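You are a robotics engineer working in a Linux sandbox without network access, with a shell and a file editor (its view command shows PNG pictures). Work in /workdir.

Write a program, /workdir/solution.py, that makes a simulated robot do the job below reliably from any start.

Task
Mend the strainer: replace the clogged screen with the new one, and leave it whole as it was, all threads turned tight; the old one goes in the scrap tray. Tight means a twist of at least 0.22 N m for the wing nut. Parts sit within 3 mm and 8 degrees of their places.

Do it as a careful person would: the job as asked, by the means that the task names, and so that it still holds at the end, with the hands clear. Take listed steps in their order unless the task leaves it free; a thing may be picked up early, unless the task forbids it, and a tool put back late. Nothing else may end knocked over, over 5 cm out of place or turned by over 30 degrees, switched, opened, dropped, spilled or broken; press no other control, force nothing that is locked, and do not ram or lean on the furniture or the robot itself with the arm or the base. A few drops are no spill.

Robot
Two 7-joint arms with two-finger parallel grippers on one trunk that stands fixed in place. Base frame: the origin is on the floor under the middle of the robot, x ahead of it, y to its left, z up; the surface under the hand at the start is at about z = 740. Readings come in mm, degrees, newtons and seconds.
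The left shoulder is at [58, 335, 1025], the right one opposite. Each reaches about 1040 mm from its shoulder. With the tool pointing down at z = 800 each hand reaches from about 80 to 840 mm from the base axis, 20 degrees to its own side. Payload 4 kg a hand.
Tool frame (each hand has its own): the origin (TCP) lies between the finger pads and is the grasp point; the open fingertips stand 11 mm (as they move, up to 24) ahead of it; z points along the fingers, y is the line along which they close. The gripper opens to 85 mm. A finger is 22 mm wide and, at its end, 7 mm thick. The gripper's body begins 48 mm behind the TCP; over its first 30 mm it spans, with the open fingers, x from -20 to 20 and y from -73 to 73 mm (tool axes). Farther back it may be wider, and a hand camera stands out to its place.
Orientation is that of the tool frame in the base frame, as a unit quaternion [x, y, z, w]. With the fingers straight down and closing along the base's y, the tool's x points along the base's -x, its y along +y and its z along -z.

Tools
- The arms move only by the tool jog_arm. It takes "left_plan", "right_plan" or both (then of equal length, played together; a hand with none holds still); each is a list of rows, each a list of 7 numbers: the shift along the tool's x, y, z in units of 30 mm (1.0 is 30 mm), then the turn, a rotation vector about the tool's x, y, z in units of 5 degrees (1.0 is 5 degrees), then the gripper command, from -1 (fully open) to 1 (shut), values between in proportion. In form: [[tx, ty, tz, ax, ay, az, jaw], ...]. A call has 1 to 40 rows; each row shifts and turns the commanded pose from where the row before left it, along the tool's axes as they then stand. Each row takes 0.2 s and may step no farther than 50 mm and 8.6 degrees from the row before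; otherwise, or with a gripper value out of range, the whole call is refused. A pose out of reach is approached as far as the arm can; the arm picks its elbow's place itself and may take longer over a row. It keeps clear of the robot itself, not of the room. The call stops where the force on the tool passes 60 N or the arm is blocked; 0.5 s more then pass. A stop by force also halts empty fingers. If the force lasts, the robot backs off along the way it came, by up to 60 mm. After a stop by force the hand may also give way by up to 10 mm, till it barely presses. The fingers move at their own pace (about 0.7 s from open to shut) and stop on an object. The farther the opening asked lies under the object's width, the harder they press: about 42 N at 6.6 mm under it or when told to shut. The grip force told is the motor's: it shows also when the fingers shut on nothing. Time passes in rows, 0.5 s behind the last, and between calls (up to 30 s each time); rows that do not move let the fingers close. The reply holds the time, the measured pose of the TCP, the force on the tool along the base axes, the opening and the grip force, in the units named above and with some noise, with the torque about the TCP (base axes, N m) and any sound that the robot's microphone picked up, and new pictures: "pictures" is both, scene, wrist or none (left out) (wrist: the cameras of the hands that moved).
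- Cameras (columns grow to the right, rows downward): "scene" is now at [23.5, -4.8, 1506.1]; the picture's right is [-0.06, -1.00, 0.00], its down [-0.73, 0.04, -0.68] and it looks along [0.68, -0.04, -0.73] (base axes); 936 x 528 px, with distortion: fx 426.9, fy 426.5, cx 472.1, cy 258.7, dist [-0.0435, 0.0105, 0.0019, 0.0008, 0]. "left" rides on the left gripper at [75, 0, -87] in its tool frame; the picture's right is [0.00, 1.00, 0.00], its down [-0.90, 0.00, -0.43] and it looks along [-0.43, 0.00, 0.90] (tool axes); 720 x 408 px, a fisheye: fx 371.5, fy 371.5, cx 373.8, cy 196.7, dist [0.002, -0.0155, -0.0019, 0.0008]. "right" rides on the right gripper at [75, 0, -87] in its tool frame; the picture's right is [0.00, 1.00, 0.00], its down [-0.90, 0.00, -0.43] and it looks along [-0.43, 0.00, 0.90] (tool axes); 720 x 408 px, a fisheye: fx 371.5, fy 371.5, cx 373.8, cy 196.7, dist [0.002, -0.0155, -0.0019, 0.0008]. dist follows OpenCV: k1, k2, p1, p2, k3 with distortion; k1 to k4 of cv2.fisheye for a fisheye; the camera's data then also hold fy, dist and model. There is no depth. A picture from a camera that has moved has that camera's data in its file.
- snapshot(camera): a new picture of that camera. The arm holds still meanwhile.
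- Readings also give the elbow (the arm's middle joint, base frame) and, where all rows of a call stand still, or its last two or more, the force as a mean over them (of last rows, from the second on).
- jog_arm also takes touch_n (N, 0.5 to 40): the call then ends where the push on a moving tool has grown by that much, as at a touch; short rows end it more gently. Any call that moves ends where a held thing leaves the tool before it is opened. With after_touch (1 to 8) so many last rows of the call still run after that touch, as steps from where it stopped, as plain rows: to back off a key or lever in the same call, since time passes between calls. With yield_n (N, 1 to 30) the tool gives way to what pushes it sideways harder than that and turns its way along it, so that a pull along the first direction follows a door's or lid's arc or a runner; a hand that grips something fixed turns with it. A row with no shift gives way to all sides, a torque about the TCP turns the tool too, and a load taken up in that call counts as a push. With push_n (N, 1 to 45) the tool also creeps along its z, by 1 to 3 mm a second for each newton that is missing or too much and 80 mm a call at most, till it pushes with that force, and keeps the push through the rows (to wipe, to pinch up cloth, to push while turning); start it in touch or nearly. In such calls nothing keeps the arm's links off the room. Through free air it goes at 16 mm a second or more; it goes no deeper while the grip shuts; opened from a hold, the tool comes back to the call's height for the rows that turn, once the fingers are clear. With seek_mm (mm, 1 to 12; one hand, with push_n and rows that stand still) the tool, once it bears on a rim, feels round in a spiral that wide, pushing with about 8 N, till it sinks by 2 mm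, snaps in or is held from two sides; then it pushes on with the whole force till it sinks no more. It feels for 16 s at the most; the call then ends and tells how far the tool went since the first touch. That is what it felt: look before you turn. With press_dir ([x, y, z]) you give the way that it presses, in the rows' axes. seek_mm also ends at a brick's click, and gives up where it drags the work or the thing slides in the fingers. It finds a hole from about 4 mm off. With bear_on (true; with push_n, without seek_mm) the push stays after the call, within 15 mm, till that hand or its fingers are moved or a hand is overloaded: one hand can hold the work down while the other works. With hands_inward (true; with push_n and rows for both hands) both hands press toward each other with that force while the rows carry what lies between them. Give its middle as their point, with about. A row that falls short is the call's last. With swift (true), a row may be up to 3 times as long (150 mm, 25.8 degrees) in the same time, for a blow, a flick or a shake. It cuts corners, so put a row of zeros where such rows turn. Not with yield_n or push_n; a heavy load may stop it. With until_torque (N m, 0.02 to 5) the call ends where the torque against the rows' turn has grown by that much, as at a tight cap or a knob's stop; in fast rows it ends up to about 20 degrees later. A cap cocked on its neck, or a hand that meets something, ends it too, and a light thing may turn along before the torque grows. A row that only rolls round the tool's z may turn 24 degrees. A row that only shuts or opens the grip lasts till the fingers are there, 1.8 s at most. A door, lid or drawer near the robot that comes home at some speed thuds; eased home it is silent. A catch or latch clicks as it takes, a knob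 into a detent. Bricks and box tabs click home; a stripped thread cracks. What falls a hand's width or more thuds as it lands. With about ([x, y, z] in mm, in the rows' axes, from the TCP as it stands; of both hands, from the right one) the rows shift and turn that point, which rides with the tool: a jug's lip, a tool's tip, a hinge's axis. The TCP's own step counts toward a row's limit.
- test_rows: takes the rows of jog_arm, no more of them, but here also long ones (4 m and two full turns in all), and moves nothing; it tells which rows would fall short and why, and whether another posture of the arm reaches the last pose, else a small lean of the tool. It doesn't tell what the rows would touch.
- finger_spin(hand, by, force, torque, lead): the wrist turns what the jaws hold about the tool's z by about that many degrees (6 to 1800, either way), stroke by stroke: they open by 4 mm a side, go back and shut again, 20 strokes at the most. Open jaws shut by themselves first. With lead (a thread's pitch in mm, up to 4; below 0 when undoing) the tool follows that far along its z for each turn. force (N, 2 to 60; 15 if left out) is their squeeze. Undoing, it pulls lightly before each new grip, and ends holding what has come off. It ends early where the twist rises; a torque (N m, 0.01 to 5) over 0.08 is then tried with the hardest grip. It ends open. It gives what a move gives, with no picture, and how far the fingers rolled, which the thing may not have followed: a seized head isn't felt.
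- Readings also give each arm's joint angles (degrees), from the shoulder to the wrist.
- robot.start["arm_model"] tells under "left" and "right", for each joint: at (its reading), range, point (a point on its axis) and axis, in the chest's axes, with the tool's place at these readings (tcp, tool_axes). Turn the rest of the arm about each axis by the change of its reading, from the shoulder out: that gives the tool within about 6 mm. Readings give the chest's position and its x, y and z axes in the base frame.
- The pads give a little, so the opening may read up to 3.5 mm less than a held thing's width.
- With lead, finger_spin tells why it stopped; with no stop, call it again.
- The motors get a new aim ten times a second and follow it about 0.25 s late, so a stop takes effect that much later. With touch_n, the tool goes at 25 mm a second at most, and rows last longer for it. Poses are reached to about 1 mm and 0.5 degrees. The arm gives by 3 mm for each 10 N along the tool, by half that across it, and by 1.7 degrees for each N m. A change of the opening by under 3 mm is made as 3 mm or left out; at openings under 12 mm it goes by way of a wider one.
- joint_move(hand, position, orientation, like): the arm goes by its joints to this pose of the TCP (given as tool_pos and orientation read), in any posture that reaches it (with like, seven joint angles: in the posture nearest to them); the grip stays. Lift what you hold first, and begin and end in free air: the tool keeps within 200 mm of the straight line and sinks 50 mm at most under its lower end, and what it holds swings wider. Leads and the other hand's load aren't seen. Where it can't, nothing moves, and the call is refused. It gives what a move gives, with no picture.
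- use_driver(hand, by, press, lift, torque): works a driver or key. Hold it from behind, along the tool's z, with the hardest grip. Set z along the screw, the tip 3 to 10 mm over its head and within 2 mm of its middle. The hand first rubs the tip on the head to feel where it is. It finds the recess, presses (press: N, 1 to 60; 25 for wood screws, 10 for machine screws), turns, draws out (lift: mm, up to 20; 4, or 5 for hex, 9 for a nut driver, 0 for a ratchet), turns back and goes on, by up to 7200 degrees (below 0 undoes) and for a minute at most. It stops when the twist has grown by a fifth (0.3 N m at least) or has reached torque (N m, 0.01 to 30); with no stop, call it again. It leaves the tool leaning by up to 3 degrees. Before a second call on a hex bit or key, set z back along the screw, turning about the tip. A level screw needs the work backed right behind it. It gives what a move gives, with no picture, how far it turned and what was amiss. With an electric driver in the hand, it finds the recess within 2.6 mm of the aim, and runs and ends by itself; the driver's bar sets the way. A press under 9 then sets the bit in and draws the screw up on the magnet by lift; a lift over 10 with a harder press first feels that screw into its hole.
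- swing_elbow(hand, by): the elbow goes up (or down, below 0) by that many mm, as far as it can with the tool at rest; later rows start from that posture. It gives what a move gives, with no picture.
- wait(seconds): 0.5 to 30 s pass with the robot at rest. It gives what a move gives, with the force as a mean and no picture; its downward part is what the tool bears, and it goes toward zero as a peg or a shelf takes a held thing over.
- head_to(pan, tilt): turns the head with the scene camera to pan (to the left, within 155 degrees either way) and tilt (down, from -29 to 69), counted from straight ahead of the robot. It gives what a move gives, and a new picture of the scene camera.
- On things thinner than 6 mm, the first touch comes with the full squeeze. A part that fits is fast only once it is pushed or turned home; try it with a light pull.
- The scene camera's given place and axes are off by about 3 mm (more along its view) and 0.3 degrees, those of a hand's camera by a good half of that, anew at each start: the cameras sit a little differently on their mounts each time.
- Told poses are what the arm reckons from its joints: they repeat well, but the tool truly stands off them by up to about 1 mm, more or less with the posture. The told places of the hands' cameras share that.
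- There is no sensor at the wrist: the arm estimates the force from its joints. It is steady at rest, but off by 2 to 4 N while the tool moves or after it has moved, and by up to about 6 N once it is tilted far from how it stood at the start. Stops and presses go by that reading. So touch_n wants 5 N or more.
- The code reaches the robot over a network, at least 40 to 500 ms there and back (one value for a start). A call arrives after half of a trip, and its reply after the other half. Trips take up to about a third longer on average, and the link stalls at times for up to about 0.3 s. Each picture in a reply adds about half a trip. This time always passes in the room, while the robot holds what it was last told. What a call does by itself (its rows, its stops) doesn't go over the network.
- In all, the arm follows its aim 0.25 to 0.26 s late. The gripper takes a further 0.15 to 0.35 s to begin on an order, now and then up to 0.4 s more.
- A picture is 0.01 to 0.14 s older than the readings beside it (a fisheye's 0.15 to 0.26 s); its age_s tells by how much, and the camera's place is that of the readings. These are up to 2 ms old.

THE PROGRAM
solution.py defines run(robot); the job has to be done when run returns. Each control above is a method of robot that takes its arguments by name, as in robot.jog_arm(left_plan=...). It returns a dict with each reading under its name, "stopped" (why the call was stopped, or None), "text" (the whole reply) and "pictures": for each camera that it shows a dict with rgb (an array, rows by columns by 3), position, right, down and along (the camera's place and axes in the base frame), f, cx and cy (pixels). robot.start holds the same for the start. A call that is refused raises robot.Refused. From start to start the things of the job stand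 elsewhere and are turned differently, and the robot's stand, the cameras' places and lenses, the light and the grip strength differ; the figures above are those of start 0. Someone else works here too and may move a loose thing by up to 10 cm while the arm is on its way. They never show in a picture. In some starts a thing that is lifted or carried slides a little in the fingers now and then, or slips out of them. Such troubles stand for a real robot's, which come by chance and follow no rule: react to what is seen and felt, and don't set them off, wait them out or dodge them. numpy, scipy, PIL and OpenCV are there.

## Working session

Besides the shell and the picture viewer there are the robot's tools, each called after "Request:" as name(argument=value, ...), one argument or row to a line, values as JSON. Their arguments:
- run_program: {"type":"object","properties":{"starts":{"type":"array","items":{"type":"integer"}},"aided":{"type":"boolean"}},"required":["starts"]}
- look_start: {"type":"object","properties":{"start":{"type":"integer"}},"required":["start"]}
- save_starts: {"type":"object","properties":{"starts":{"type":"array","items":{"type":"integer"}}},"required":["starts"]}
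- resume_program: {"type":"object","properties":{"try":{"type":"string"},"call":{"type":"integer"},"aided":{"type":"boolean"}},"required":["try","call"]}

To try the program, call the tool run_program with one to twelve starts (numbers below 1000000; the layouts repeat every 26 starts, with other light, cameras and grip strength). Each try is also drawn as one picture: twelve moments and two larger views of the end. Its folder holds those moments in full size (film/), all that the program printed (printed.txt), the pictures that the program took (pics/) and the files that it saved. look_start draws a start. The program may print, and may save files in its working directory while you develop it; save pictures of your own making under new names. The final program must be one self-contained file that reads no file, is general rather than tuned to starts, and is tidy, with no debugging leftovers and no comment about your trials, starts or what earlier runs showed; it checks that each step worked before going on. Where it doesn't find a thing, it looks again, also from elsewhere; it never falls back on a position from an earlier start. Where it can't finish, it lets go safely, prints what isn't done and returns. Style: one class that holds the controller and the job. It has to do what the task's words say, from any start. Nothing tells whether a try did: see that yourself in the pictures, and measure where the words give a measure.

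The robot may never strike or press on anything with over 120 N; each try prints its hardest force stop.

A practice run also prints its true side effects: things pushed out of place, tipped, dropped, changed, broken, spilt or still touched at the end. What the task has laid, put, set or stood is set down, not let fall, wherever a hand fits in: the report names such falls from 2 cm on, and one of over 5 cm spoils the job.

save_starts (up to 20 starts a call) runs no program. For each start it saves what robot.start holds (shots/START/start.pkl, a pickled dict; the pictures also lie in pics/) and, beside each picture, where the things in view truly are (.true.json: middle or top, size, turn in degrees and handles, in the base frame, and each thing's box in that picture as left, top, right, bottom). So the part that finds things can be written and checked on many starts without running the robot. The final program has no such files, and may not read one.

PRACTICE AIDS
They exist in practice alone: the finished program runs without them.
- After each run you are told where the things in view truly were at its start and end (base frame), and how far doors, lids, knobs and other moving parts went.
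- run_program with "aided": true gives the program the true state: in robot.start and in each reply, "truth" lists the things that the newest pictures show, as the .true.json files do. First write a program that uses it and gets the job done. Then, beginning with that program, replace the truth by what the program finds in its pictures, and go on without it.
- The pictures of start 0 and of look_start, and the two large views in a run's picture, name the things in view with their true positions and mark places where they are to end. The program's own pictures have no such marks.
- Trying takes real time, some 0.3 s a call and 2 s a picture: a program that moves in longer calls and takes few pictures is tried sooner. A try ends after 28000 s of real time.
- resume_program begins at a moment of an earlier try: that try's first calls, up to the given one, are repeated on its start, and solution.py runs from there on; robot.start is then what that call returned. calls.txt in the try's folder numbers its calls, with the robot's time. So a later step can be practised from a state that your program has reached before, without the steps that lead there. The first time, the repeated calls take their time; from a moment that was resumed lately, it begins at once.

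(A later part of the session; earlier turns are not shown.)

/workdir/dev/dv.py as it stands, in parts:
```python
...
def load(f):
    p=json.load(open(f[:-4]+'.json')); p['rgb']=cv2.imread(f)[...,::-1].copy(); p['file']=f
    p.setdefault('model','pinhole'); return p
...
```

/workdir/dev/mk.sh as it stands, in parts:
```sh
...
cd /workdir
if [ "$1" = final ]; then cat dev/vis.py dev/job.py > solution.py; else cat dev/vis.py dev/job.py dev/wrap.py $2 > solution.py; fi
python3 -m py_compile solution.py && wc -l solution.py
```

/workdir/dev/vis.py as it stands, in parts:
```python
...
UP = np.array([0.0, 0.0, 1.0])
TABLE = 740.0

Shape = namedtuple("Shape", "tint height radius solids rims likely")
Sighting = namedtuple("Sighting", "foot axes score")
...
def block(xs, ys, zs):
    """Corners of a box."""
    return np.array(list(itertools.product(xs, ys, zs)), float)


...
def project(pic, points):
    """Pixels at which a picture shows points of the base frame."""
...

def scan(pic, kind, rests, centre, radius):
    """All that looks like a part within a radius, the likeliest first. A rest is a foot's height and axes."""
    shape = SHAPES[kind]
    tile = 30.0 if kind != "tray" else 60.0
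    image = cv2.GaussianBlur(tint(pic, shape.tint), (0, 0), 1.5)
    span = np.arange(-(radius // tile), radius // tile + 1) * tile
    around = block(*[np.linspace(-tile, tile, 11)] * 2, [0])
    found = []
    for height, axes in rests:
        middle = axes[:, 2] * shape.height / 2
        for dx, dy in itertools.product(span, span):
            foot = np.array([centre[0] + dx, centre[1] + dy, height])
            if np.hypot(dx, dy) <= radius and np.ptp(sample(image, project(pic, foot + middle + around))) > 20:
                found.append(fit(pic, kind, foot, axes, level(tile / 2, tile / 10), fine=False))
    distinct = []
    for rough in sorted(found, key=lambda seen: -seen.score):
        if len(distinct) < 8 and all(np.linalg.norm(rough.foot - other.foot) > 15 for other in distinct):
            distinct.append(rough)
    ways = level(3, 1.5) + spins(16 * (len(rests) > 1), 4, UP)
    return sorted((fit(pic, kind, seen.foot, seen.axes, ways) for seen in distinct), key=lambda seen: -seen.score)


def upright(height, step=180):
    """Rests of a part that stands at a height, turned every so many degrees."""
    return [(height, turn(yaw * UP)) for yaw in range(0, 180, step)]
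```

```bash
cd /workdir; for d in 008 009 010 011; do echo "--- $d"; grep -n "def run" -A22 runs/${d}_start2/solution.py | cut -c1-200 | head -30; done; cut -c1-200 runs/010_start2/printed.txt | head -60
```

```text
--- 008
68:def run(robot):
69-    b=B(robot); h='left'
70-    b.by(h,[0,0,-4])
71-    for i in range(24):
72-        b.grip(h,54)
73-        b.roll(h,180)
74-        b.go(h,[630,52,930+0.75*i],ori(90))
75-        b.grip(h,0)
76-        b.roll(h,-180,dz=0.75)
77-        z=b.pose(h)[0][2]
78-        r=b.by(h,[0,0,4],still=1,tag='pull')
79-        truth(b.r.snapshot(camera=h),'nut')
80-        if b.pose(h)[0][2]-z>2: print('FREE?'); break
81-        b.by(h,[0,0,-4])
82-    for i in range(4):
83-        b.by(h,[0,0,4],step=2,tag='pull')
84-        truth(b.r.snapshot(camera=h),'nut')
--- 009
70:def run(robot):
71-    b=B(robot); h='left'
72-    b.go(h,[450,250,956],180)
73-    b.go(h,[450,250,775])
74-    b.by(h,[0,0,-20],step=2,touch_n=5)
75-    b.grip(h,40)
76-    b.by(h,[0,0,40]); b.snap(h,'nut')
77-    b.go(h,[420,300,1000],90)
78-    h='right'
79-    b.go(h,[630,-72,980],-270,w=54)
80-    b.go(h,[630,-72,928])
81-    for i in range(16):
82-        b.grip(h,0)
83-        b.go(h,yaw=-90)
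84-        z=b.pose(h)[0][2]
85-        if i>=9:
86-            r=b.by(h,[0,0,4],still=1,tag='pull')
87-            if b.pose(h)[0][2]-z>2: print('FREE?',i); break
88-            b.by(h,[0,0,-4])
89-        b.grip(h,54)
90-        b.go(h,yaw=-270)
91-        b.by(h,[0,0,0.625])
92-    b.by(h,[0,0,20],step=5)
--- 010
73:def run(robot):
74-    b=B(robot); h='left'
75-    b.cmd['left'][3]=90; b.sync('left'); b.cmd['right'][3]=0; b.sync('right')
76-    b.go(h,[400,100,1000])
77-    b.fine(h,[400,100,860])
78-    b.by(h,[0,0,-30],step=2,touch_n=8)
79-    b.grip(h,85)
80-    b.by(h,[0,0,80]); b.snap(h,'hous')
81-    b.go(h,[400,330,1050],90,(0,0))
82-    h='right'
83-    b.fine(h,[630,-10,940],-45,(0,0),w=55); b.snap(h,'gasket')
84-    b.fine(h,[630,-10,891.5]); b.snap(h)
85-    b.grip(h,37); b.snap(h,'gasket')
86-    b.by(h,[0,0,6],step=2,still=2); b.snap(h,'gasket')
87-    b.by(h,[0,0,20],step=4,still=2); b.snap(h,'gasket')
88-    b.by(h,[0,0,40])
89-    b.go(h,[530,-130,950])
90-    b.go(h,[530,-130,775]); b.snap(h,'gasket')
91-    b.by(h,[0,0,-20],step=2,touch_n=5)
92-    b.grip(h,55)
93-    b.by(h,[0,0,50]); b.snap(h,'gasket')
94-    b.by(h,[0,0,130])
95-    b.fine(h,[630,-10,940],-45,(0,0),w=55); b.snap(h)
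--- 011
73:def run(robot):
74-    b=B(robot); h='right'
75-    b.cmd['left'][3]=90; b.sync('left'); b.cmd['right'][3]=-45; b.sync('right')
76-    b.by(h,[-60,0,100])
77-    b.fine(h,[630,-10,960],-45,(0,0))
78-    b.fine(h,[630,-10,890]); b.snap(h)
79-    b.go(h,[630,-10,960])
80-    b.go(h,[509,27,940],w=60); b.snap(h)
81-    b.fine(h,[509,27,880]); b.snap(h)
82-    b.fine(h,[509,27,820]); b.snap(h)
83-    b.grip(h,0)
84-    b.by(h,[0,0,90]); b.snap(h,'new')
85-    b.fine(h,[632,-10,905]); b.snap(h,'new')
86-    b.by(h,[0,0,-40],step=2,touch_n=5); b.snap(h,'new')
87-    b.grip(h,55)
88-    b.by(h,[0,0,70]); b.snap(h,'new')
89-    b.go(h,[530,-130,950])
90-    b.fine(h,[531,-129,764])
91-    b.grip(h,37)
92-    b.go(h,[530,-130,950])
93-    b.fine(h,[630,-10,915]); b.snap(h,'gasket')
94-    b.by(h,[0,0,-24],step=2,touch_n=5); b.snap(h,'gasket')
95-    b.grip(h,55)
[go] t=372.4 l p=[ 399.5  100.4 1000.6] y=90.5 l=[  0.  -20.3] F=[0.3, 1.3, -3.6] T=[0.08, 0.11, 0.05] w=53.9 gf=33.3 J=[33, 11, 16, 106, -26, 58, 85] 
[go] t=373.9 l p=[399.8 101.1 860.2] y=90.5 l=[  0.  -20.3] F=[1.1, 0.2, -4.9] T=[0.13, 0.23, 0.05] w=53.9 gf=32.3 J=[27, 25, 10, 119, -42, 36, 106] 
[fine] t=374.8 l p=[400.6  99.3 859.7] y=90.5 l=[  0.  -20.3] F=[0.6, -0.8, -4.8] T=[0.21, 0.04, -0.02] w=53.9 gf=32.6 J=[27, 25, 10, 119, -42, 36, 105] 
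[go] t=378.1 l p=[400.6  99.6 840.4] y=90.5 l=[ -0.2 -20.3] F=[0.4, 1.6, -2.7] T=[-0.09, 0.32, 0.16] w=53.9 gf=32.7 J=[26, 27, 8, 120, -45, 33, 109] stopped in row 13 (left hand): the force on the too
[grip] t=379.6 l p=[400.6  98.5 840.6] y=90.5 l=[ -0.2 -20.3] F=[-0.1, 1.4, -0.1] T=[-0.14, 0.13, 0.19] w=85.0 gf=0.0 J=[26, 27, 8, 120, -45, 33, 109] 
[go] t=380.7 l p=[399.9  99.5 920.5] y=90.5 l=[  0.  -20.3] F=[-0.6, -0.3, -1.0] T=[0.09, 0.0, 0.05] w=85.0 gf=0.0 J=[30, 18, 13, 115, -33, 45, 95] 
      T strainer housing [401.0, 97.0, 795.0] [146.0, 54.0, 110.0] yaw -90.0 tilt 0 [740.0, 850.0]
[go] t=383.8 l p=[ 399.6  328.7 1049. ] y=89.9 l=[ 0.4 -0.2] F=[-1.1, 1.3, 0.1] T=[-0.02, -0.22, 0.11] w=85.0 gf=0.1 J=[21, 4, 23, 101, -2, 73, 92] 
[go] t=386.4 r p=[629.2 -10.1 939.8] y=-45.0 l=[0.1 0.2] F=[0.9, -0.1, 0.8] T=[-0.02, 0.19, -0.01] w=54.9 gf=0.1 J=[12, 66, -73, 39, 62, 98, 84] 
[fine] t=387.3 r p=[630.7 -10.5 940.2] y=-45.0 l=[ 0.1 -0.1] F=[2.1, -0.1, 1.0] T=[0.1, 0.51, -0.09] w=54.9 gf=0.0 J=[13, 66, -73, 38, 62, 98, 84] 
      T screen gasket [630.0, -10.0, 871.0] [39.0, 39.0, 9.0] yaw -90.0 tilt 0 [867.0, 876.0]
[go] t=388.6 r p=[630.1 -10.7 892.5] y=-45.0 l=[ 0.1 -0.3] F=[1.0, -0.4, 0.6] T=[-0.1, 0.46, 0.0] w=54.9 gf=0.2 J=[11, 69, -73, 44, 64, 93, 81] 
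[fine] t=389.6 r p=[630.1  -9.9 890.6] y=-45.0 l=[0.1 0.2] F=[0.3, 0.5, 0.1] T=[-0.09, 0.2, -0.06] w=54.9 gf=0.1 J=[10, 69, -73, 45, 64, 93, 81] 
[grip] t=391.1 r p=[629.9  -9.8 891.4] y=-45.0 l=[0.1 0.3] F=[0.0, 0.9, 0.3] T=[-0.25, 0.15, -0.08] w=37.4 gf=3.0 J=[10, 69, -73, 45, 64, 93, 81] 
      T screen gasket [630.0, -10.0, 872.0] [39.0, 39.0, 9.0] yaw -90.0 tilt 0 [867.0, 876.0]
[go] t=393.0 r p=[629.8 -10.  897.5] y=-45.0 l=[0.1 0.3] F=[0.9, 0.0, -0.8] T=[0.04, 0.34, -0.18] w=37.4 gf=2.0 J=[10, 69, -73, 44, 64, 93, 81] 
      T screen gasket [630.0, -10.0, 878.0] [39.0, 39.0, 9.0] yaw -90.0 tilt 0 [873.0, 882.0]
[go] t=395.3 r p=[630. -10. 917.] y=-45.0 l=[0.1 0.3] F=[2.0, 0.7, 0.6] T=[-0.01, 0.54, -0.06] w=37.4 gf=2.8 J=[11, 67, -73, 42, 63, 95, 82] 
      T screen gasket [630.0, -11.0, 897.0] [39.0, 39.0, 9.0] yaw -90.0 tilt 0 [893.0, 902.0]
[go] t=396.5 r p=[630.5 -10.7 956.6] y=-45.0 l=[-0.   0.3] F=[0.8, -0.8, -0.6] T=[-0.08, 0.21, -0.07] w=37.4 gf=2.2 J=[14, 65, -73, 36, 62, 100, 85] 
[go] t=398.8 r p=[ 530.8 -128.8  948.8] y=-45.0 l=[-0.   0.3] F=[0.8, -0.3, 0.0] T=[-0.04, 0.27, 0.09] w=37.4 gf=2.5 J=[-12, 57, -82, 79, 56, 89, 70] 
[go] t=400.6 r p=[ 530.1 -128.9  773.9] y=-45.0 l=[-0.   0.3] F=[0.0, 0.4, -0.1] T=[-0.06, 0.02, -0.03] w=37.4 gf=2.4 J=[-11, 70, -72, 90, 69, 72, 62] 
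      T screen gasket [531.0, -129.0, 754.0] [39.0, 39.0, 9.0] yaw -90.0 tilt 0 [750.0, 759.0]
[go] t=403.3 r p=[ 530.6 -128.1  763.2] y=-45.0 l=[-0.   0.3] F=[0.5, 0.1, 1.7] T=[-0.05, 0.38, 0.04] w=37.4 gf=1.9 J=[-11, 71, -71, 90, 70, 71, 61] stopped in row 8 (right hand): the force on the too
[grip] t=405.3 r p=[ 529.9 -129.4  762.7] y=-45.0 l=[-0.   0.3] F=[1.0, -0.7, 0.3] T=[0.0, 0.43, -0.02] w=55.6 gf=0.1 J=[-11, 71, -71, 91, 70, 71, 61] 
[go] t=406.3 r p=[ 529.9 -129.3  813.1] y=-45.0 l=[-0.   0.3] F=[0.1, -0.7, -0.1] T=[0.09, 0.08, 0.17] w=55.6 gf=0.0 J=[-12, 66, -73, 89, 65, 75, 63] 
      T screen gasket [531.0, -129.0, 744.0] [39.0, 39.0, 9.0] yaw -90.0 tilt 0 [740.0, 749.0]
[go] t=408.2 r p=[ 529.8 -128.2  943.1] y=-45.0 l=[-0.   0.3] F=[0.5, 0.1, 1.2] T=[-0.11, 0.21, -0.07] w=55.6 gf=0.0 J=[-12, 57, -82, 80, 56, 88, 69] 
[go] t=409.7 r p=[629.5 -10.8 939.1] y=-45.0 l=[-0.4 -0.3] F=[1.2, -0.7, -0.1] T=[0.04, 0.28, 0.12] w=55.6 gf=0.1 J=[13, 66, -73, 38, 62, 98, 84] 
[fine] t=410.8 r p=[629.   -9.8 940.9] y=-45.0 l=[0.4 0.2] F=[0.2, 0.4, 1.5] T=[-0.02, 0.34, 0.0] w=55.6 gf=0.0 J=[12, 66, -73, 40, 62, 97, 83] 
[go] t=412.2 r p=[630.  -10.5 872.5] y=-45.2 l=[0.6 0.1] F=[1.5, 0.6, 2.1] T=[-0.1, 0.37, -0.04] w=55.6 gf=0.1 J=[10, 69, -71, 48, 63, 89, 80] 
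[fine] t=413.0 r p=[630.3  -9.5 871.8] y=-45.0 l=[-0.   0.3] F=[0.5, 0.9, 0.7] T=[-0.25, 0.22, -0.04] w=55.6 gf=0.1 J=[10, 70, -71, 46, 62, 90, 80] 
[grip] t=415.1 r p=[630.2  -9.5 871.5] y=-45.0 l=[-0.   0.3] F=[0.2, 0.8, 0.5] T=[-0.28, 0.18, -0.05] w=38.5 gf=32.9 J=[10, 70, -71, 46, 62, 90, 80] 
[go] t=416.7 r p=[630.1  -9.4 877.8] y=-45.0 l=[-0.   0.3] F=[0.5, 0.5, -0.1] T=[-0.15, 0.17, -0.07] w=38.5 gf=33.2 J=[10, 70, -72, 46, 64, 91, 80] 
      T clogged screen [630.0, -10.0, 842.0] [39.0, 39.0, 87.0] yaw -90.0 tilt 0 [798.0, 885.0]
[go] t=419.7 r p=[630.2 -10.  907.7] y=-45.0 l=[-0.   0.3] F=[1.2, 0.6, -0.1] T=[-0.17, 0.29, -0.1] w=38.5 gf=32.7 J=[11, 68, -72, 43, 62, 94, 82] 
      T clogged screen [630.0, -10.0, 871.0] [39.0, 39.0, 87.0] yaw -90.0 tilt 0 [828.0, 915.0]
[go] t=421.8 r p=[570.9  -9.2 908.1] y=-45.0 l=[-0.   0.3] F=[1.8, 1.1, -0.2] T=[-0.15, 0.5, 0.06] w=38.5 gf=32.5 J=[6, 64, -75, 60, 61, 90, 70] 
[go] t=424.0 r p=[ 571.5 -270.   900.5] y=-44.9 l=[-0.4  0.3] F=[0.8, 1.1, -0.1] T=[-0.25, 0.16, -0.04] w=38.5 gf=32.8 J=[-28, 62, -81, 82, 60, 86, 84] 
[go] t=425.2 r p=[ 681.  -269.3  869.1] y=-44.9 l=[-0.5  0.1] F=[0.3, 0.6, 0.2] T=[-0.03, 0.22, 0.19] w=38.5 gf=32.9 J=[-17, 70, -76, 56, 65, 90, 98] 
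[fine] t=426.1 r p=[ 680.2 -270.1  871. ] y=-44.9 l=[0.3 0.1] F=[0.3, -0.4, -0.4] T=[0.0, 0.24, -0.07] w=38.5 gf=32.8 J=[-18, 69, -76, 57, 65, 89, 98] 
[go] t=429.7 r p=[ 680.5 -270.1  823.3] y=-44.9 l=[0.2 0.2] F=[0.9, 1.1, 2.0] T=[-0.37, 0.26, -0.06] w=38.5 gf=32.7 J=[-18, 72, -73, 60, 66, 84, 96] stopped in row 14 (right hand): the force on the to
[grip] t=431.7 r p=[ 680.5 -270.2  823.4] y=-44.9 l=[0.2 0.2] F=[0.9, 1.1, 1.5] T=[-0.4, 0.24, -0.04] w=55.6 gf=0.0 J=[-18, 72, -73, 60, 66, 84, 96] 
[go] t=432.8 r p=[ 679.8 -269.9  883.7] y=-44.8 l=[0.1 0.3] F=[0.8, 0.1, 0.4] T=[-0.1, 0.36, -0.05] w=55.6 gf=0.0 J=[-17, 68, -74, 56, 63, 89, 99] 
      T clogged screen [680.0, -271.0, 787.0] [39.0, 39.0, 87.0] yaw -90.0 tilt 0 [744.0, 831.0]
[go] t=435.7 r p=[ 647.1 -121.1  902.2] y=-7.0 l=[ 25.1 -13.9] F=[0.0, -8.1, -2.8] T=[-0.01, 0.26, 0.28] w=53.9 gf=0.1 J=[-1, 63, -74, 81, 89, 87, 96] stopped in row 9 (right hand): the arm was blocke
     ['stops so far: 1']
      T new screen [509.0, 27.0, 783.0] [39.0, 39.0, 87.0] yaw -159.0 tilt 0 [740.0, 827.0]
      T screen gasket [531.0, -129.0, 744.0] [39.0, 39.0, 9.0] yaw -90.0 tilt 0 [740.0, 749.0]
      T strainer housing [401.0, 97.0, 795.0] [146.0, 54.0, 110.0] yaw -90.0 tilt 0 [740.0, 850.0]
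      T wing nut [449.0, 250.0, 752.0] [44.0, 19.0, 24.0] yaw -14.0 tilt 0 [740.0, 764.0]
      T wing nut [449.0, -201.0, 752.0] [44.0, 19.0, 24.0] yaw -4.0 tilt 0 [740.0, 764.0]
      T clogged screen [680.0, -271.0, 787.0] [39.0, 39.0, 87.0] yaw -90.0 tilt 0 [744.0, 831.0]
      T scrap tray None [144.0, 104.0] yaw -90.0 tilt None None
      T scrap tray [680.0, -270.0, 757.0] [150.0, 110.0, 35.0] yaw -90.0 tilt 0 [740.0, 775.0]
      T leaflet [893.0, -383.0, 873.0] [420.0, 193.0, 265.0] yaw -86.0 tilt 0 [740.0, 1005.0]
```

```bash
cd /workdir; for d in 012_start2 006_start2 007_start2; do echo "--- $d"; sed -E 's/ p=\[[^]]*\]//; s/ l=\[[^]]*\]//; s/ F=\[[^]]*\]//; s/ J=\[[^]]*\]//; s/T=\[[^,]*,[^,]*,/Tz[/; s/ +/ /g; s/\[44[^]]*\]//; s/\[[0-9.]+, [0-9.]+, [0-9.]+\]//' runs/$d/printed.txt | cut -c1-110 | tail -42 | paste - - | cut -c1-200; done
```

```text
--- 012_start2
[go] t=522.1 l y=270.3 Tz[ 0.05] w=18.9 gf=32.7 	[turn] t=525.8 l y=90.0 Tz[ 0.06] w=18.9 gf=33.1 
 T wing nut   yaw -90.0 tilt 0 [909.0, 933.0]	 T wing nut   yaw -4.0 tilt 0 [740.0, 764.0]
[grip] t=527.5 l y=90.0 Tz[ 0.0] w=53.9 gf=0.0 	[go] t=530.7 l y=270.1 Tz[ 0.0] w=53.9 gf=0.0 
[go] t=531.6 l y=269.8 Tz[ 0.07] w=53.9 gf=0.1 	[grip] t=533.2 l y=269.8 Tz[ 0.09] w=18.9 gf=33.0 
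[go] t=534.1 l y=269.8 Tz[ 0.08] w=18.9 gf=32.5 	[turn] t=537.3 l y=89.7 Tz[ 0.04] w=18.9 gf=33.3 
 T wing nut   yaw 90.0 tilt 0 [909.0, 933.0]	 T wing nut   yaw -4.0 tilt 0 [740.0, 764.0]
[grip] t=539.1 l y=89.7 Tz[ 0.14] w=53.9 gf=0.2 	[go] t=542.2 l y=270.0 Tz[ 0.0] w=53.9 gf=0.0 
[go] t=543.1 l y=269.8 Tz[ -0.14] w=53.9 gf=0.1 	[grip] t=544.7 l y=269.8 Tz[ -0.28] w=18.9 gf=32.1 
[go] t=545.6 l y=269.8 Tz[ -0.28] w=18.9 gf=32.8 	[turn] t=546.9 l y=250.9 Tz[ 0.08] w=18.9 gf=32.7 stopped in row 2 (left hand): the torque grew by the amount 
 T wing nut   yaw 71.0 tilt 0 [909.0, 933.0]	 T wing nut   yaw -4.0 tilt 0 [740.0, 764.0]
time: 546.9	left_tool_pos: 
left_orientation: [0.815, 0.58, 0.001, 0.0]	left_wrist_force: 
left_wrist_torque: [-0.06, 0.21, 0.08]	left_grip_width: 18.9
left_gripper_force: 32.7	left_joint angles: [42.6, 54.4, 47.1, 50.0, -36.5, 86.9, -79.3]
left_elbow: 	right_tool_pos: [419.8, -298.0, 1000.8]
right_orientation: [0.387, 0.922, -0.002, -0.001]	right_wrist_force: 
right_wrist_torque: [-0.14, 0.16, 0.02]	right_grip_width: 55.6
right_gripper_force: 0.0	right_joint angles: [-48.3, 45.5, -97.5, 102.3, 45.1, 86.9, 78.8]
right_elbow: [247.1, -559.0, 1324.1]	left joints allow a turn about the tool's z of: [280.0, -100.0]
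chest position: [-0.1, 0.0, 1024.9]	chest axes: [, [0.0, 1.0, 0.0001], [0.0, -0.0001, 1.0]]
head pan, tilt: [-2.9, 49.9]	stopped in row 2 (left hand): the torque grew by the amount asked; the commanded pose is now the measured one
--- 006_start2
[pull] t=180.7 left z=[ 0.03 -0.02 -1. ] yaw=113.9 Tz[ -0.02] w=0.0 gf=26.4 	 T wing nut   yaw -90.0 tilt 0 [902.0, 926.0]
 T wing nut [630.0, -72.0, 914.0]  yaw -90.0 tilt 0 [902.0, 926.0]	FREE?
[go] t=181.8 left z=[ 0.03 -0.02 -1. ] yaw=113.9 Tz[ 0.17] w=0.0 gf=27.0 	[grip] t=183.3 left z=[ 0.03 -0.02 -1. ] yaw=113.9 Tz[ 0.17] w=53.9 gf=0.0 
[roll] t=186.5 left z=[ 0.03 -0.02 -1. ] yaw=-66.3 Tz[ 0.12] w=53.9 gf=0.1 	[go] t=187.4 left z=[ 0.04 -0.02 -1. ] yaw=-66.2 Tz[ 0.15] w=53.9 gf=0.0 
 ['left hand out of reach, approached as far as the arm can: row 1 (row 1: joint 6, 7 at its end (1 is at the 	[grip] t=189.2 left z=[ 0.04 -0.02 -1. ] yaw=-66.2 Tz[ 0.14] w=0.0 gf=26.7 
[roll] t=193.1 left z=[ 0.03 -0.02 -1. ] yaw=113.7 Tz[ -0.04] w=0.0 gf=26.7 	[pull] t=194.6 left z=[ 0.03 -0.01 -1. ] yaw=113.7 Tz[ 0.07] w=0.0 gf=26.6 
 T wing nut   yaw -90.0 tilt 0 [902.0, 926.0]	 T wing nut [630.0, -72.0, 914.0]  yaw -90.0 tilt 0 [902.0, 926.0]
FREE?	[go] t=195.7 left z=[ 0.03 -0.01 -1. ] yaw=113.7 Tz[ -0.04] w=0.0 gf=26.7 
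[grip] t=197.1 left z=[ 0.03 -0.01 -1. ] yaw=113.7 Tz[ -0.06] w=54.2 gf=0.1 	[roll] t=200.4 left z=[ 0.03 -0.02 -1. ] yaw=-66.2 Tz[ 0.12] w=54.2 gf=0.2 
[go] t=201.3 left z=[ 0.03 -0.02 -1. ] yaw=-65.9 Tz[ 0.13] w=54.2 gf=0.0 	 ['left hand out of reach, approached as far as the arm can: row 1 (row 1: joint 6, 7 at its end (1 is at the 
[grip] t=202.9 left z=[ 0.03 -0.02 -1. ] yaw=-66.4 Tz[ 0.11] w=0.0 gf=25.3 	[roll] t=206.8 left z=[ 0.03 -0.02 -1. ] yaw=113.7 Tz[ 0.37] w=0.0 gf=25.8 
[pull] t=208.3 left z=[ 0.03 -0.01 -1. ] yaw=113.5 Tz[ 0.16] w=0.0 gf=25.1 	 T wing nut   yaw -90.0 tilt 0 [902.0, 926.0]
 T wing nut [630.0, -72.0, 914.0]  yaw -90.0 tilt 0 [902.0, 926.0]	FREE?
[go] t=209.4 left z=[ 0.03 -0.01 -1. ] yaw=113.5 Tz[ 0.08] w=0.0 gf=25.4 	[grip] t=210.8 left z=[ 0.03 -0.01 -1. ] yaw=113.5 Tz[ 0.09] w=53.5 gf=0.1 
[roll] t=214.1 left z=[ 0.03 -0.02 -1. ] yaw=-66.2 Tz[ 0.16] w=53.5 gf=0.1 	[go] t=214.9 left z=[ 0.03 -0.02 -1. ] yaw=-66.6 Tz[ 0.03] w=53.5 gf=0.1 
 ['left hand out of reach, approached as far as the arm can: row 1 (row 1: joint 6, 7 at its end (1 is at the 	[grip] t=216.8 left z=[ 0.03 -0.02 -1. ] yaw=-66.6 Tz[ 0.03] w=0.0 gf=23.6 
[roll] t=220.7 left z=[ 0.03 -0.01 -1. ] yaw=113.7 Tz[ 0.09] w=0.0 gf=23.6 	[pull] t=222.2 left z=[ 0.03 -0.01 -1. ] yaw=113.5 Tz[ 0.16] w=0.0 gf=23.7 
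 T wing nut   yaw -90.0 tilt 0 [902.0, 926.0]	 T wing nut [630.0, -72.0, 914.0]  yaw -90.0 tilt 0 [902.0, 926.0]
FREE?	[go] t=223.3 left z=[ 0.03 -0.01 -1. ] yaw=113.5 Tz[ 0.07] w=0.0 gf=23.9 
[grip] t=224.8 left z=[ 0.03 -0.01 -1. ] yaw=113.5 Tz[ 0.05] w=54.2 gf=0.0 	[roll] t=228.0 left z=[ 0.03 -0.02 -1. ] yaw=-66.5 Tz[ -0.1] w=54.2 gf=0.0 
[go] t=228.9 left z=[ 0.03 -0.01 -1. ] yaw=-66.2 Tz[ 0.05] w=54.2 gf=0.0 	 ['left hand out of reach, approached as far as the arm can: row 1 (row 1: joint 6, 7 at its end (1 is at the 
--- 007_start2
[grip] t=8.7 left z=[ 0. -0. -1.] yaw=90.1 Tz[ -0.12] w=18.9 gf=32.8 	[roll] t=13.2 left z=[ 0. 0. -1.] yaw=-89.8 Tz[ -0.1] w=18.9 gf=33.0 
[pull] t=14.6 left z=[ 0. 0. -1.] yaw=-89.8 Tz[ 0.0] w=18.9 gf=32.6 	 T wing nut   yaw 90.0 tilt 0 [903.0, 927.0]
 T wing nut [630.0, -72.0, 914.0]  yaw -90.0 tilt 0 [902.0, 926.0]	[go] t=15.7 left z=[ 0. 0. -1.] yaw=-89.8 Tz[ -0.01] w=18.9 gf=33.1 
[grip] t=17.1 left z=[-0. 0. -1.] yaw=-90.0 Tz[ -0.04] w=53.9 gf=0.0 	[roll] t=20.4 left z=[ 0. -0. -1.] yaw=89.8 Tz[ 0.0] w=53.9 gf=0.0 
[go] t=21.3 left z=[-0.01 0. -1. ] yaw=90.0 Tz[ 0.04] w=53.9 gf=0.1 	[grip] t=22.7 left z=[-0.01 0. -1. ] yaw=90.0 Tz[ 0.04] w=18.9 gf=32.7 
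[roll] t=26.7 left z=[-0. -0. -1.] yaw=-89.7 Tz[ 0.05] w=18.9 gf=32.5 	[pull] t=28.2 left z=[-0. -0. -1.] yaw=-89.8 Tz[ 0.03] w=18.9 gf=32.9 
 T wing nut   yaw -90.0 tilt 0 [904.0, 928.0]	 T wing nut [630.0, -72.0, 914.0]  yaw -90.0 tilt 0 [902.0, 926.0]
[go] t=29.3 left z=[-0. -0. -1.] yaw=-89.9 Tz[ 0.03] w=18.9 gf=32.9 	[grip] t=30.8 left z=[-0. -0. -1.] yaw=-89.9 Tz[ 0.01] w=53.9 gf=0.2 
[roll] t=34.1 left z=[-0. 0. -1.] yaw=90.0 Tz[ 0.18] w=53.9 gf=0.1 	[go] t=34.9 left z=[-0. 0. -1.] yaw=90.2 Tz[ 0.28] w=53.9 gf=0.0 
[grip] t=36.4 left z=[ 0. -0.01 -1. ] yaw=90.2 Tz[ 0.16] w=18.9 gf=33.0 	[roll] t=40.4 left z=[-0. 0. -1.] yaw=-89.5 Tz[ -0.03] w=18.9 gf=32.5 
[pull] t=41.8 left z=[-0. 0. -1.] yaw=-89.5 Tz[ 0.02] w=18.9 gf=33.2 	 T wing nut   yaw 89.0 tilt 0 [904.0, 928.0]
 T wing nut [630.0, -72.0, 914.0]  yaw -90.0 tilt 0 [902.0, 926.0]	[go] t=43.0 left z=[-0. 0. -1.] yaw=-89.5 Tz[ 0.01] w=18.9 gf=32.5 
[grip] t=44.4 left z=[ 0. -0.01 -1. ] yaw=-89.6 Tz[ -0.03] w=53.9 gf=0.0 	[roll] t=47.7 left z=[-0. 0. -1.] yaw=89.9 Tz[ -0.1] w=53.9 gf=0.0 
[go] t=48.6 left z=[-0. -0. -1.] yaw=90.2 Tz[ -0.02] w=53.9 gf=0.0 	[grip] t=50.0 left z=[-0.01 -0. -1. ] yaw=90.2 Tz[ 0.05] w=18.9 gf=32.8 
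[roll] t=54.0 left z=[ 0. 0. -1.] yaw=-89.6 Tz[ -0.05] w=18.9 gf=32.4 	[pull] t=55.5 left z=[ 0. 0. -1.] yaw=-89.6 Tz[ -0.03] w=18.9 gf=33.0 
 T wing nut   yaw -91.0 tilt 0 [905.0, 929.0]	 T wing nut [630.0, -72.0, 914.0]  yaw -90.0 tilt 0 [902.0, 926.0]
[go] t=56.6 left z=[ 0. -0. -1.] yaw=-89.6 Tz[ -0.02] w=18.9 gf=32.8 	[grip] t=58.3 left z=[ 0. -0. -1.] yaw=-89.7 Tz[ -0.05] w=53.9 gf=0.1 
[roll] t=61.6 left z=[-0. -0. -1.] yaw=90.2 Tz[ -0.04] w=53.9 gf=0.1 	[go] t=62.4 left z=[ 0. -0. -1.] yaw=90.2 Tz[ 0.06] w=53.9 gf=0.1 
[grip] t=63.9 left z=[ 0. -0. -1.] yaw=90.2 Tz[ 0.01] w=18.9 gf=32.6 	[roll] t=67.8 left z=[ 0.01 -0.01 -1. ] yaw=-90.1 Tz[ -0.14] w=18.9 gf=32.5 
[pull] t=69.3 left z=[ 0.01 -0. -1. ] yaw=-90.1 Tz[ -0.14] w=18.9 gf=32.4 	 T wing nut   yaw 88.0 tilt 0 [906.0, 930.0]
 T wing nut [630.0, -72.0, 914.0]  yaw -90.0 tilt 0 [902.0, 926.0]	FREE?
```

```bash
cd /workdir; d=013_start5; sed -E 's/ p=\[[^]]*\]//; s/ l=\[[^]]*\]//; s/ F=\[[^]]*\]//; s/ J=\[[^]]*\]//; s/T=\[[^,]*,[^,]*,/Tz[/; s/ +/ /g; s/\[44[^]]*\]//; s/\[[0-9.]+, [0-9.]+, [0-9.]+\]//' runs/$d/printed.txt | cut -c1-100 | head -60
```

```text
[go] t=5.5 l y=180.2 Tz[ 0.15] w=54.3 gf=0.0 
[go] t=7.4 l y=270.4 Tz[ 0.13] w=54.3 gf=0.1 
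[go] t=8.6 l y=270.2 Tz[ 0.23] w=54.3 gf=0.0 
[fine] t=9.5 l y=270.2 Tz[ 0.22] w=54.3 gf=0.1 
[grip] t=11.3 l y=270.2 Tz[ 0.23] w=18.9 gf=25.8 
cmd 272.0 yaw 271.8 T 0.14 w 18.9 []
cmd 274.0 yaw 273.9 T 0.23 w 18.9 (-90.0, 914.0) []
cmd 276.0 yaw 276.0 T 0.23 w 18.9 []
cmd 278.0 yaw 278.1 T 0.15 w 18.9 (-90.0, 914.0) []
cmd 286.0 yaw 286.0 T 0.21 w 18.3 []
cmd 294.0 yaw 293.9 T 0.21 w 18.3 (-78.0, 915.0) []
cmd 302.0 yaw 301.8 T 0.22 w 18.3 []
cmd 310.0 yaw 310.1 T 0.18 w 18.3 (-62.0, 915.0) []
cmd 318.0 yaw 317.8 T 0.25 w 18.3 []
cmd 326.0 yaw 326.0 T 0.24 w 18.3 (-46.0, 915.0) []
cmd 316.0 yaw 316.0 T 0.24 w 18.3 []
cmd 306.0 yaw 306.1 T 0.15 w 18.3 (-66.0, 915.0) []
cmd 296.0 yaw 296.0 T 0.06 w 18.3 []
cmd 286.0 yaw 286.3 T 0.06 w 18.3 (-86.0, 915.0) []
cmd 283.0 yaw 283.3 T 0.09 w 18.3 []
cmd 280.0 yaw 280.4 T 0.12 w 18.3 []
cmd 277.0 yaw 277.4 T 0.24 w 18.9 (-93.0, 914.0) []
cmd 274.0 yaw 274.3 T 0.18 w 18.9 []
cmd 271.0 yaw 271.1 T 0.29 w 18.9 []
cmd 268.0 yaw 268.2 T 0.26 w 18.9 (-93.0, 914.0) []
cmd 265.0 yaw 265.2 T 0.18 w 18.9 []
cmd 262.0 yaw 262.1 T 0.18 w 18.9 []
cmd 259.0 yaw 259.0 T 0.16 w 18.9 (-93.0, 914.0) []
cmd 256.0 yaw 256.2 T 0.11 w 18.9 []
cmd 253.0 yaw 253.2 T 0.29 w 18.3 []
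cmd 250.0 yaw 250.3 T 0.35 w 18.3 (-93.0, 914.0) []
cmd 247.0 yaw 247.4 T 0.38 w 18.9 []
cmd 244.0 yaw 244.2 T 0.3 w 18.9 []
cmd 241.0 yaw 241.2 T 0.27 w 18.9 (-94.0, 914.0) []
cmd 238.0 yaw 238.0 T 0.2 w 18.9 []
cmd 235.0 yaw 235.5 T 0.37 w 18.9 []
cmd 232.0 yaw 232.3 T 0.5 w 18.9 (-98.0, 914.0) []
cmd 229.0 yaw 229.6 T 0.68 w 19.2 []
cmd 226.0 yaw 226.8 T 0.43 w 19.2 []
cmd 223.0 yaw 223.7 T 0.7 w 19.2 (-106.0, 914.0) []
cmd 220.0 yaw 220.9 T 0.63 w 19.5 []
cmd 217.0 yaw 218.1 T 0.71 w 19.5 []
cmd 214.0 yaw 215.3 T 0.9 w 19.5 (-114.0, 914.0) []
cmd 211.0 yaw 212.2 T 0.78 w 20.1 []
cmd 208.0 yaw 209.5 T 0.9 w 20.1 []
cmd 205.0 yaw 206.6 T 0.99 w 20.1 (-122.0, 914.0) []
cmd 202.0 yaw 203.8 T 0.96 w 20.4 []
cmd 199.0 yaw 201.0 T 1.08 w 20.4 []
cmd 196.0 yaw 197.9 T 1.26 w 21.6 (-128.0, 914.0) []
cmd 193.0 yaw 195.1 T 1.21 w 21.9 []
cmd 190.0 yaw 192.2 T 1.39 w 23.1 []
cmd 187.0 yaw 189.4 T 1.35 w 23.7 (-133.0, 914.0) []
cmd 184.0 yaw 186.2 T 1.59 w 24.9 []
cmd 181.0 yaw 183.1 T 1.36 w 25.2 []
cmd 178.0 yaw 180.6 T 1.55 w 26.1 (-138.0, 914.0) []
cmd 175.0 yaw 177.7 T 1.49 w 26.4 []
cmd 172.0 yaw 174.8 T 1.69 w 27.3 []
cmd 169.0 yaw 172.0 T 1.89 w 27.9 (-145.0, 914.0) []
cmd 166.0 yaw 169.1 T 1.94 w 28.5 []
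```

```bash
cd /workdir; python3 - <<'EOF'
import json,glob,os
for s in sorted(int(os.path.basename(d)) for d in glob.glob('shots/*')):
    T={}
    for f in glob.glob(f'shots/{s}/pics/*.true.json'):
        j=json.load(open(f)); L=j if isinstance(j,list) else j.get('things',j)
        for t in L:
            p=t.get('centre',t.get('middle',t.get('top')))
            T.setdefault(t['name'],(round(p[0]),round(p[1]),t.get('yaw',t.get('turn'))))
    print(s,*[f"{k[:9]}:{T.get(k)}" for k in('strainer housing','new screen','scrap tray','leaflet')])
EOF
```

```text
0 strainer :(680, 40, -90.0) new scree:(575, 32, 59.0) scrap tra:(730, -220, -90.0) leaflet:None
1 strainer :(630, -10, -90.0) new scree:(502, 216, 39.0) scrap tra:(684, -151, -163.0) leaflet:None
2 strainer :(630, -10, -90.0) new scree:(509, 27, -159.0) scrap tra:(680, -270, -90.0) leaflet:None
3 strainer :(680, 40, -90.0) new scree:(755, 168, -163.0) scrap tra:(641, -110, -39.0) leaflet:None
4 strainer :(630, -10, -90.0) new scree:(529, 127, -125.0) scrap tra:(680, -270, -90.0) leaflet:None
5 strainer :(630, 40, -90.0) new scree:(684, 169, 168.0) scrap tra:(680, -220, -90.0) leaflet:None
6 strainer :(680, 90, -90.0) new scree:(782, 306, -125.0) scrap tra:(730, -170, -90.0) leaflet:None
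7 strainer :(630, 90, -90.0) new scree:(677, 262, 170.0) scrap tra:(680, -170, -90.0) leaflet:None
8 strainer :(630, -10, -90.0) new scree:(647, 239, -1.0) scrap tra:(680, -270, -90.0) leaflet:None
9 strainer :(630, 90, -90.0) new scree:(681, 245, 111.0) scrap tra:(630, -56, -5.0) leaflet:None
10 strainer :(630, -10, -90.0) new scree:(783, 138, -24.0) scrap tra:(680, -270, -90.0) leaflet:None
11 strainer :(630, -60, -90.0) new scree:(525, -148, -31.0) scrap tra:(680, -320, -90.0) leaflet:None
12 strainer :(630, -10, -90.0) new scree:(481, 13, 147.0) scrap tra:(680, -270, -90.0) leaflet:None
13 strainer :(680, 40, -90.0) new scree:(606, 296, -80.0) scrap tra:(730, -220, -90.0) leaflet:None
14 strainer :(630, 40, -90.0) new scree:(624, 170, 126.0) scrap tra:(680, -220, -90.0) leaflet:None
15 strainer :(630, 90, -90.0) new scree:(533, 192, -153.0) scrap tra:(680, -170, -90.0) leaflet:None
16 strainer :(630, -10, -90.0) new scree:(462, 90, -63.0) scrap tra:(680, -270, -90.0) leaflet:None
17 strainer :(630, 40, -90.0) new scree:(505, 130, -58.0) scrap tra:(680, -220, -90.0) leaflet:None
18 strainer :(680, -60, -90.0) new scree:(600, -6, -61.0) scrap tra:(730, -320, -90.0) leaflet:None
19 strainer :(630, 90, -90.0) new scree:(610, 316, 76.0) scrap tra:(680, -170, -90.0) leaflet:None
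20 strainer :(630, 90, -90.0) new scree:(520, 83, 142.0) scrap tra:(598, -56, -35.0) leaflet:None
21 strainer :(680, 90, -90.0) new scree:(589, 233, -140.0) scrap tra:(694, -70, -20.0) leaflet:None
22 strainer :(630, -10, -90.0) new scree:(741, 102, -164.0) scrap tra:(680, -270, -90.0) leaflet:None
23 strainer :(680, 240, -90.0) new scree:(763, 140, -61.0) scrap tra:(730, -20, -90.0) leaflet:None
24 strainer :(680, 140, -90.0) new scree:(642, 323, -91.0) scrap tra:(730, -120, -90.0) leaflet:None
25 strainer :(630, -10, -90.0) new scree:(518, 64, -42.0) scrap tra:(680, -270, -90.0) leaflet:None
```

```bash
cd /workdir; python3 - <<'EOF'
s=open('dev/vis.py').read()
def rep(a,b,n=1):
    global s
    assert s.count(a)>=1,(a,s.count(a))
    s=s.replace(a,b)
rep('''def scan(pic, kind, rests, centre, radius):
    """All that looks like a part within a radius, the likeliest first. A rest is a foot's height and axes."""''','''def scan(pic, kind, rests, area):
    """All that looks like a part within an area, the likeliest first. A rest is a foot's height and axes."""''')
rep('''    span = np.arange(-(radius // tile), radius // tile + 1) * tile
''','')
rep('''        for dx, dy in itertools.product(span, span):
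            foot = np.array([centre[0] + dx, centre[1] + dy, height])
            if np.hypot(dx, dy) <= radius and np.ptp(''','''        for foot in block(*[np.arange(low, high + tile / 2, tile) for low, high in area], [height]):
            if np.ptp(''')
rep('''def upright(''','''def blanked(pic, solid):
    """A picture with a solid's place in it painted grey."""
    hull = cv2.convexHull(project(pic, solid).astype(np.int32))
    camera = {key: pic[key] for key in CAMERA_DATA}
    return dict(camera, rgb=cv2.fillConvexPoly(pic["rgb"].copy(), hull, np.median(pic["rgb"], (0, 1)).tolist()))


def upright(''')
rep('''TABLE = 740.0
''','''TABLE = 740.0
CAMERA_DATA = ("position", "right", "down", "along", "f", "fy", "cx", "cy", "dist", "model")
''')
open('dev/vis.py','w').write(s)
EOF
cat > dev/t_s.py <<'EOF'
from dv import *; from vis import *
AREA=((330,830),(-520,520))
for d in sorted(glob.glob('runs/016_start*')):
    O=pickle.load(open(d+'/out.pkl','rb'))
    for tag,c,p,last,tr in O:
        if tag!=sys.argv[1]: continue
        out=[d[9:]]
        for kind,name,rests in(('tray','scrap tray',upright(740,20)),('nut','wing nut',upright(902,30)),('new screen','new screen',upright(740))):
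            t0=time.time(); F=scan(p,kind,rests,AREA)
            if kind=='tray': p=blanked(p,F[0].foot+block((-85,85),(-65,65),(-5,45))@F[0].axes.T)
            T=[np.array(t.get('centre',t.get('top'))[:2]) for t in tr if t['name']==name]
            out+=['|',kind[:4],len(T),f'{time.time()-t0:.1f}s',*[(lambda e:f'*{f.score:.2f}({e:.0f})' if e<24 else f'{f.score:.2f}')(min([np.linalg.norm(f.foot[:2]-t) for t in T]+[999])) for f in F[:{'tray':2,'nut':5}.get(kind,3)]]]
        print(*out)
EOF
python3 dev/t_s.py scene
```

```text
start0 | tray 1 1.5s *0.83(4) *0.44(23) | nut 2 1.9s *0.68(2) *0.64(2) *0.50(9) *0.38(18) *0.36(19) | new  1 1.4s *0.71(2) 0.37 0.36
start10 | tray 1 2.4s *0.84(3) *0.56(8) | nut 2 2.2s *0.67(4) *0.64(4) *0.49(6) *0.47(7) *0.38(22) | new  1 2.7s *0.64(3) 0.42 0.42
start11 | tray 1 3.7s *0.81(3) *0.52(9) | nut 2 1.5s *0.64(4) *0.59(5) *0.45(6) *0.44(6) *0.36(20) | new  1 2.0s *0.69(3) 0.43 0.39
start18 | tray 1 1.6s *0.84(7) *0.46(17) | nut 2 1.6s *0.67(6) *0.61(7) *0.39(23) *0.38(21) 0.32 | new  1 1.7s *0.68(3) 0.41 0.39
start20 | tray 1 4.9s *0.86(5) 0.44 | nut 2 6.2s *0.71(4) *0.70(5) *0.51(12) 0.47 0.47 | new  1 3.3s *0.71(5) 0.49 0.46
start21 | tray 1 3.2s *0.83(5) *0.62(14) | nut 2 2.6s *0.67(4) *0.66(4) 0.42 0.42 *0.38(20) | new  1 2.0s *0.65(4) 0.44 0.39
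start22 | tray 1 2.8s *0.84(4) *0.58(9) | nut 2 2.4s *0.67(4) *0.59(5) *0.48(7) *0.48(8) *0.38(20) | new  1 2.0s *0.53(3) 0.41 0.37
start23 | tray 1 3.2s *0.85(7) 0.45 | nut 2 2.5s *0.65(12) *0.63(12) *0.51(4) *0.45(3) *0.34(23) | new  1 2.2s *0.61(9) 0.41 0.36
start24 | tray 1 2.3s *0.83(5) 0.43 | nut 2 3.2s *0.63(3) *0.63(3) *0.39(17) *0.37(17) *0.34(16) | new  1 2.6s *0.62(6) 0.46 0.41
start3 | tray 1 2.4s *0.84(7) 0.42 | nut 2 2.9s *0.68(8) *0.66(9) 0.44 0.44 0.43 | new  1 2.0s *0.63(6) 0.43 0.40
start6 | tray 1 2.4s *0.87(16) *0.47(24) | nut 2 5.3s *0.72(18) *0.68(17) *0.53(6) 0.39 0.37 | new  1 2.5s *0.63(20) 0.38 0.37
start9 | tray 1 3.3s *0.84(14) *0.50(8) | nut 2 3.2s *0.65(15) *0.64(14) 0.48 0.45 0.44 | new  1 2.3s *0.66(15) 0.46 0.45
```

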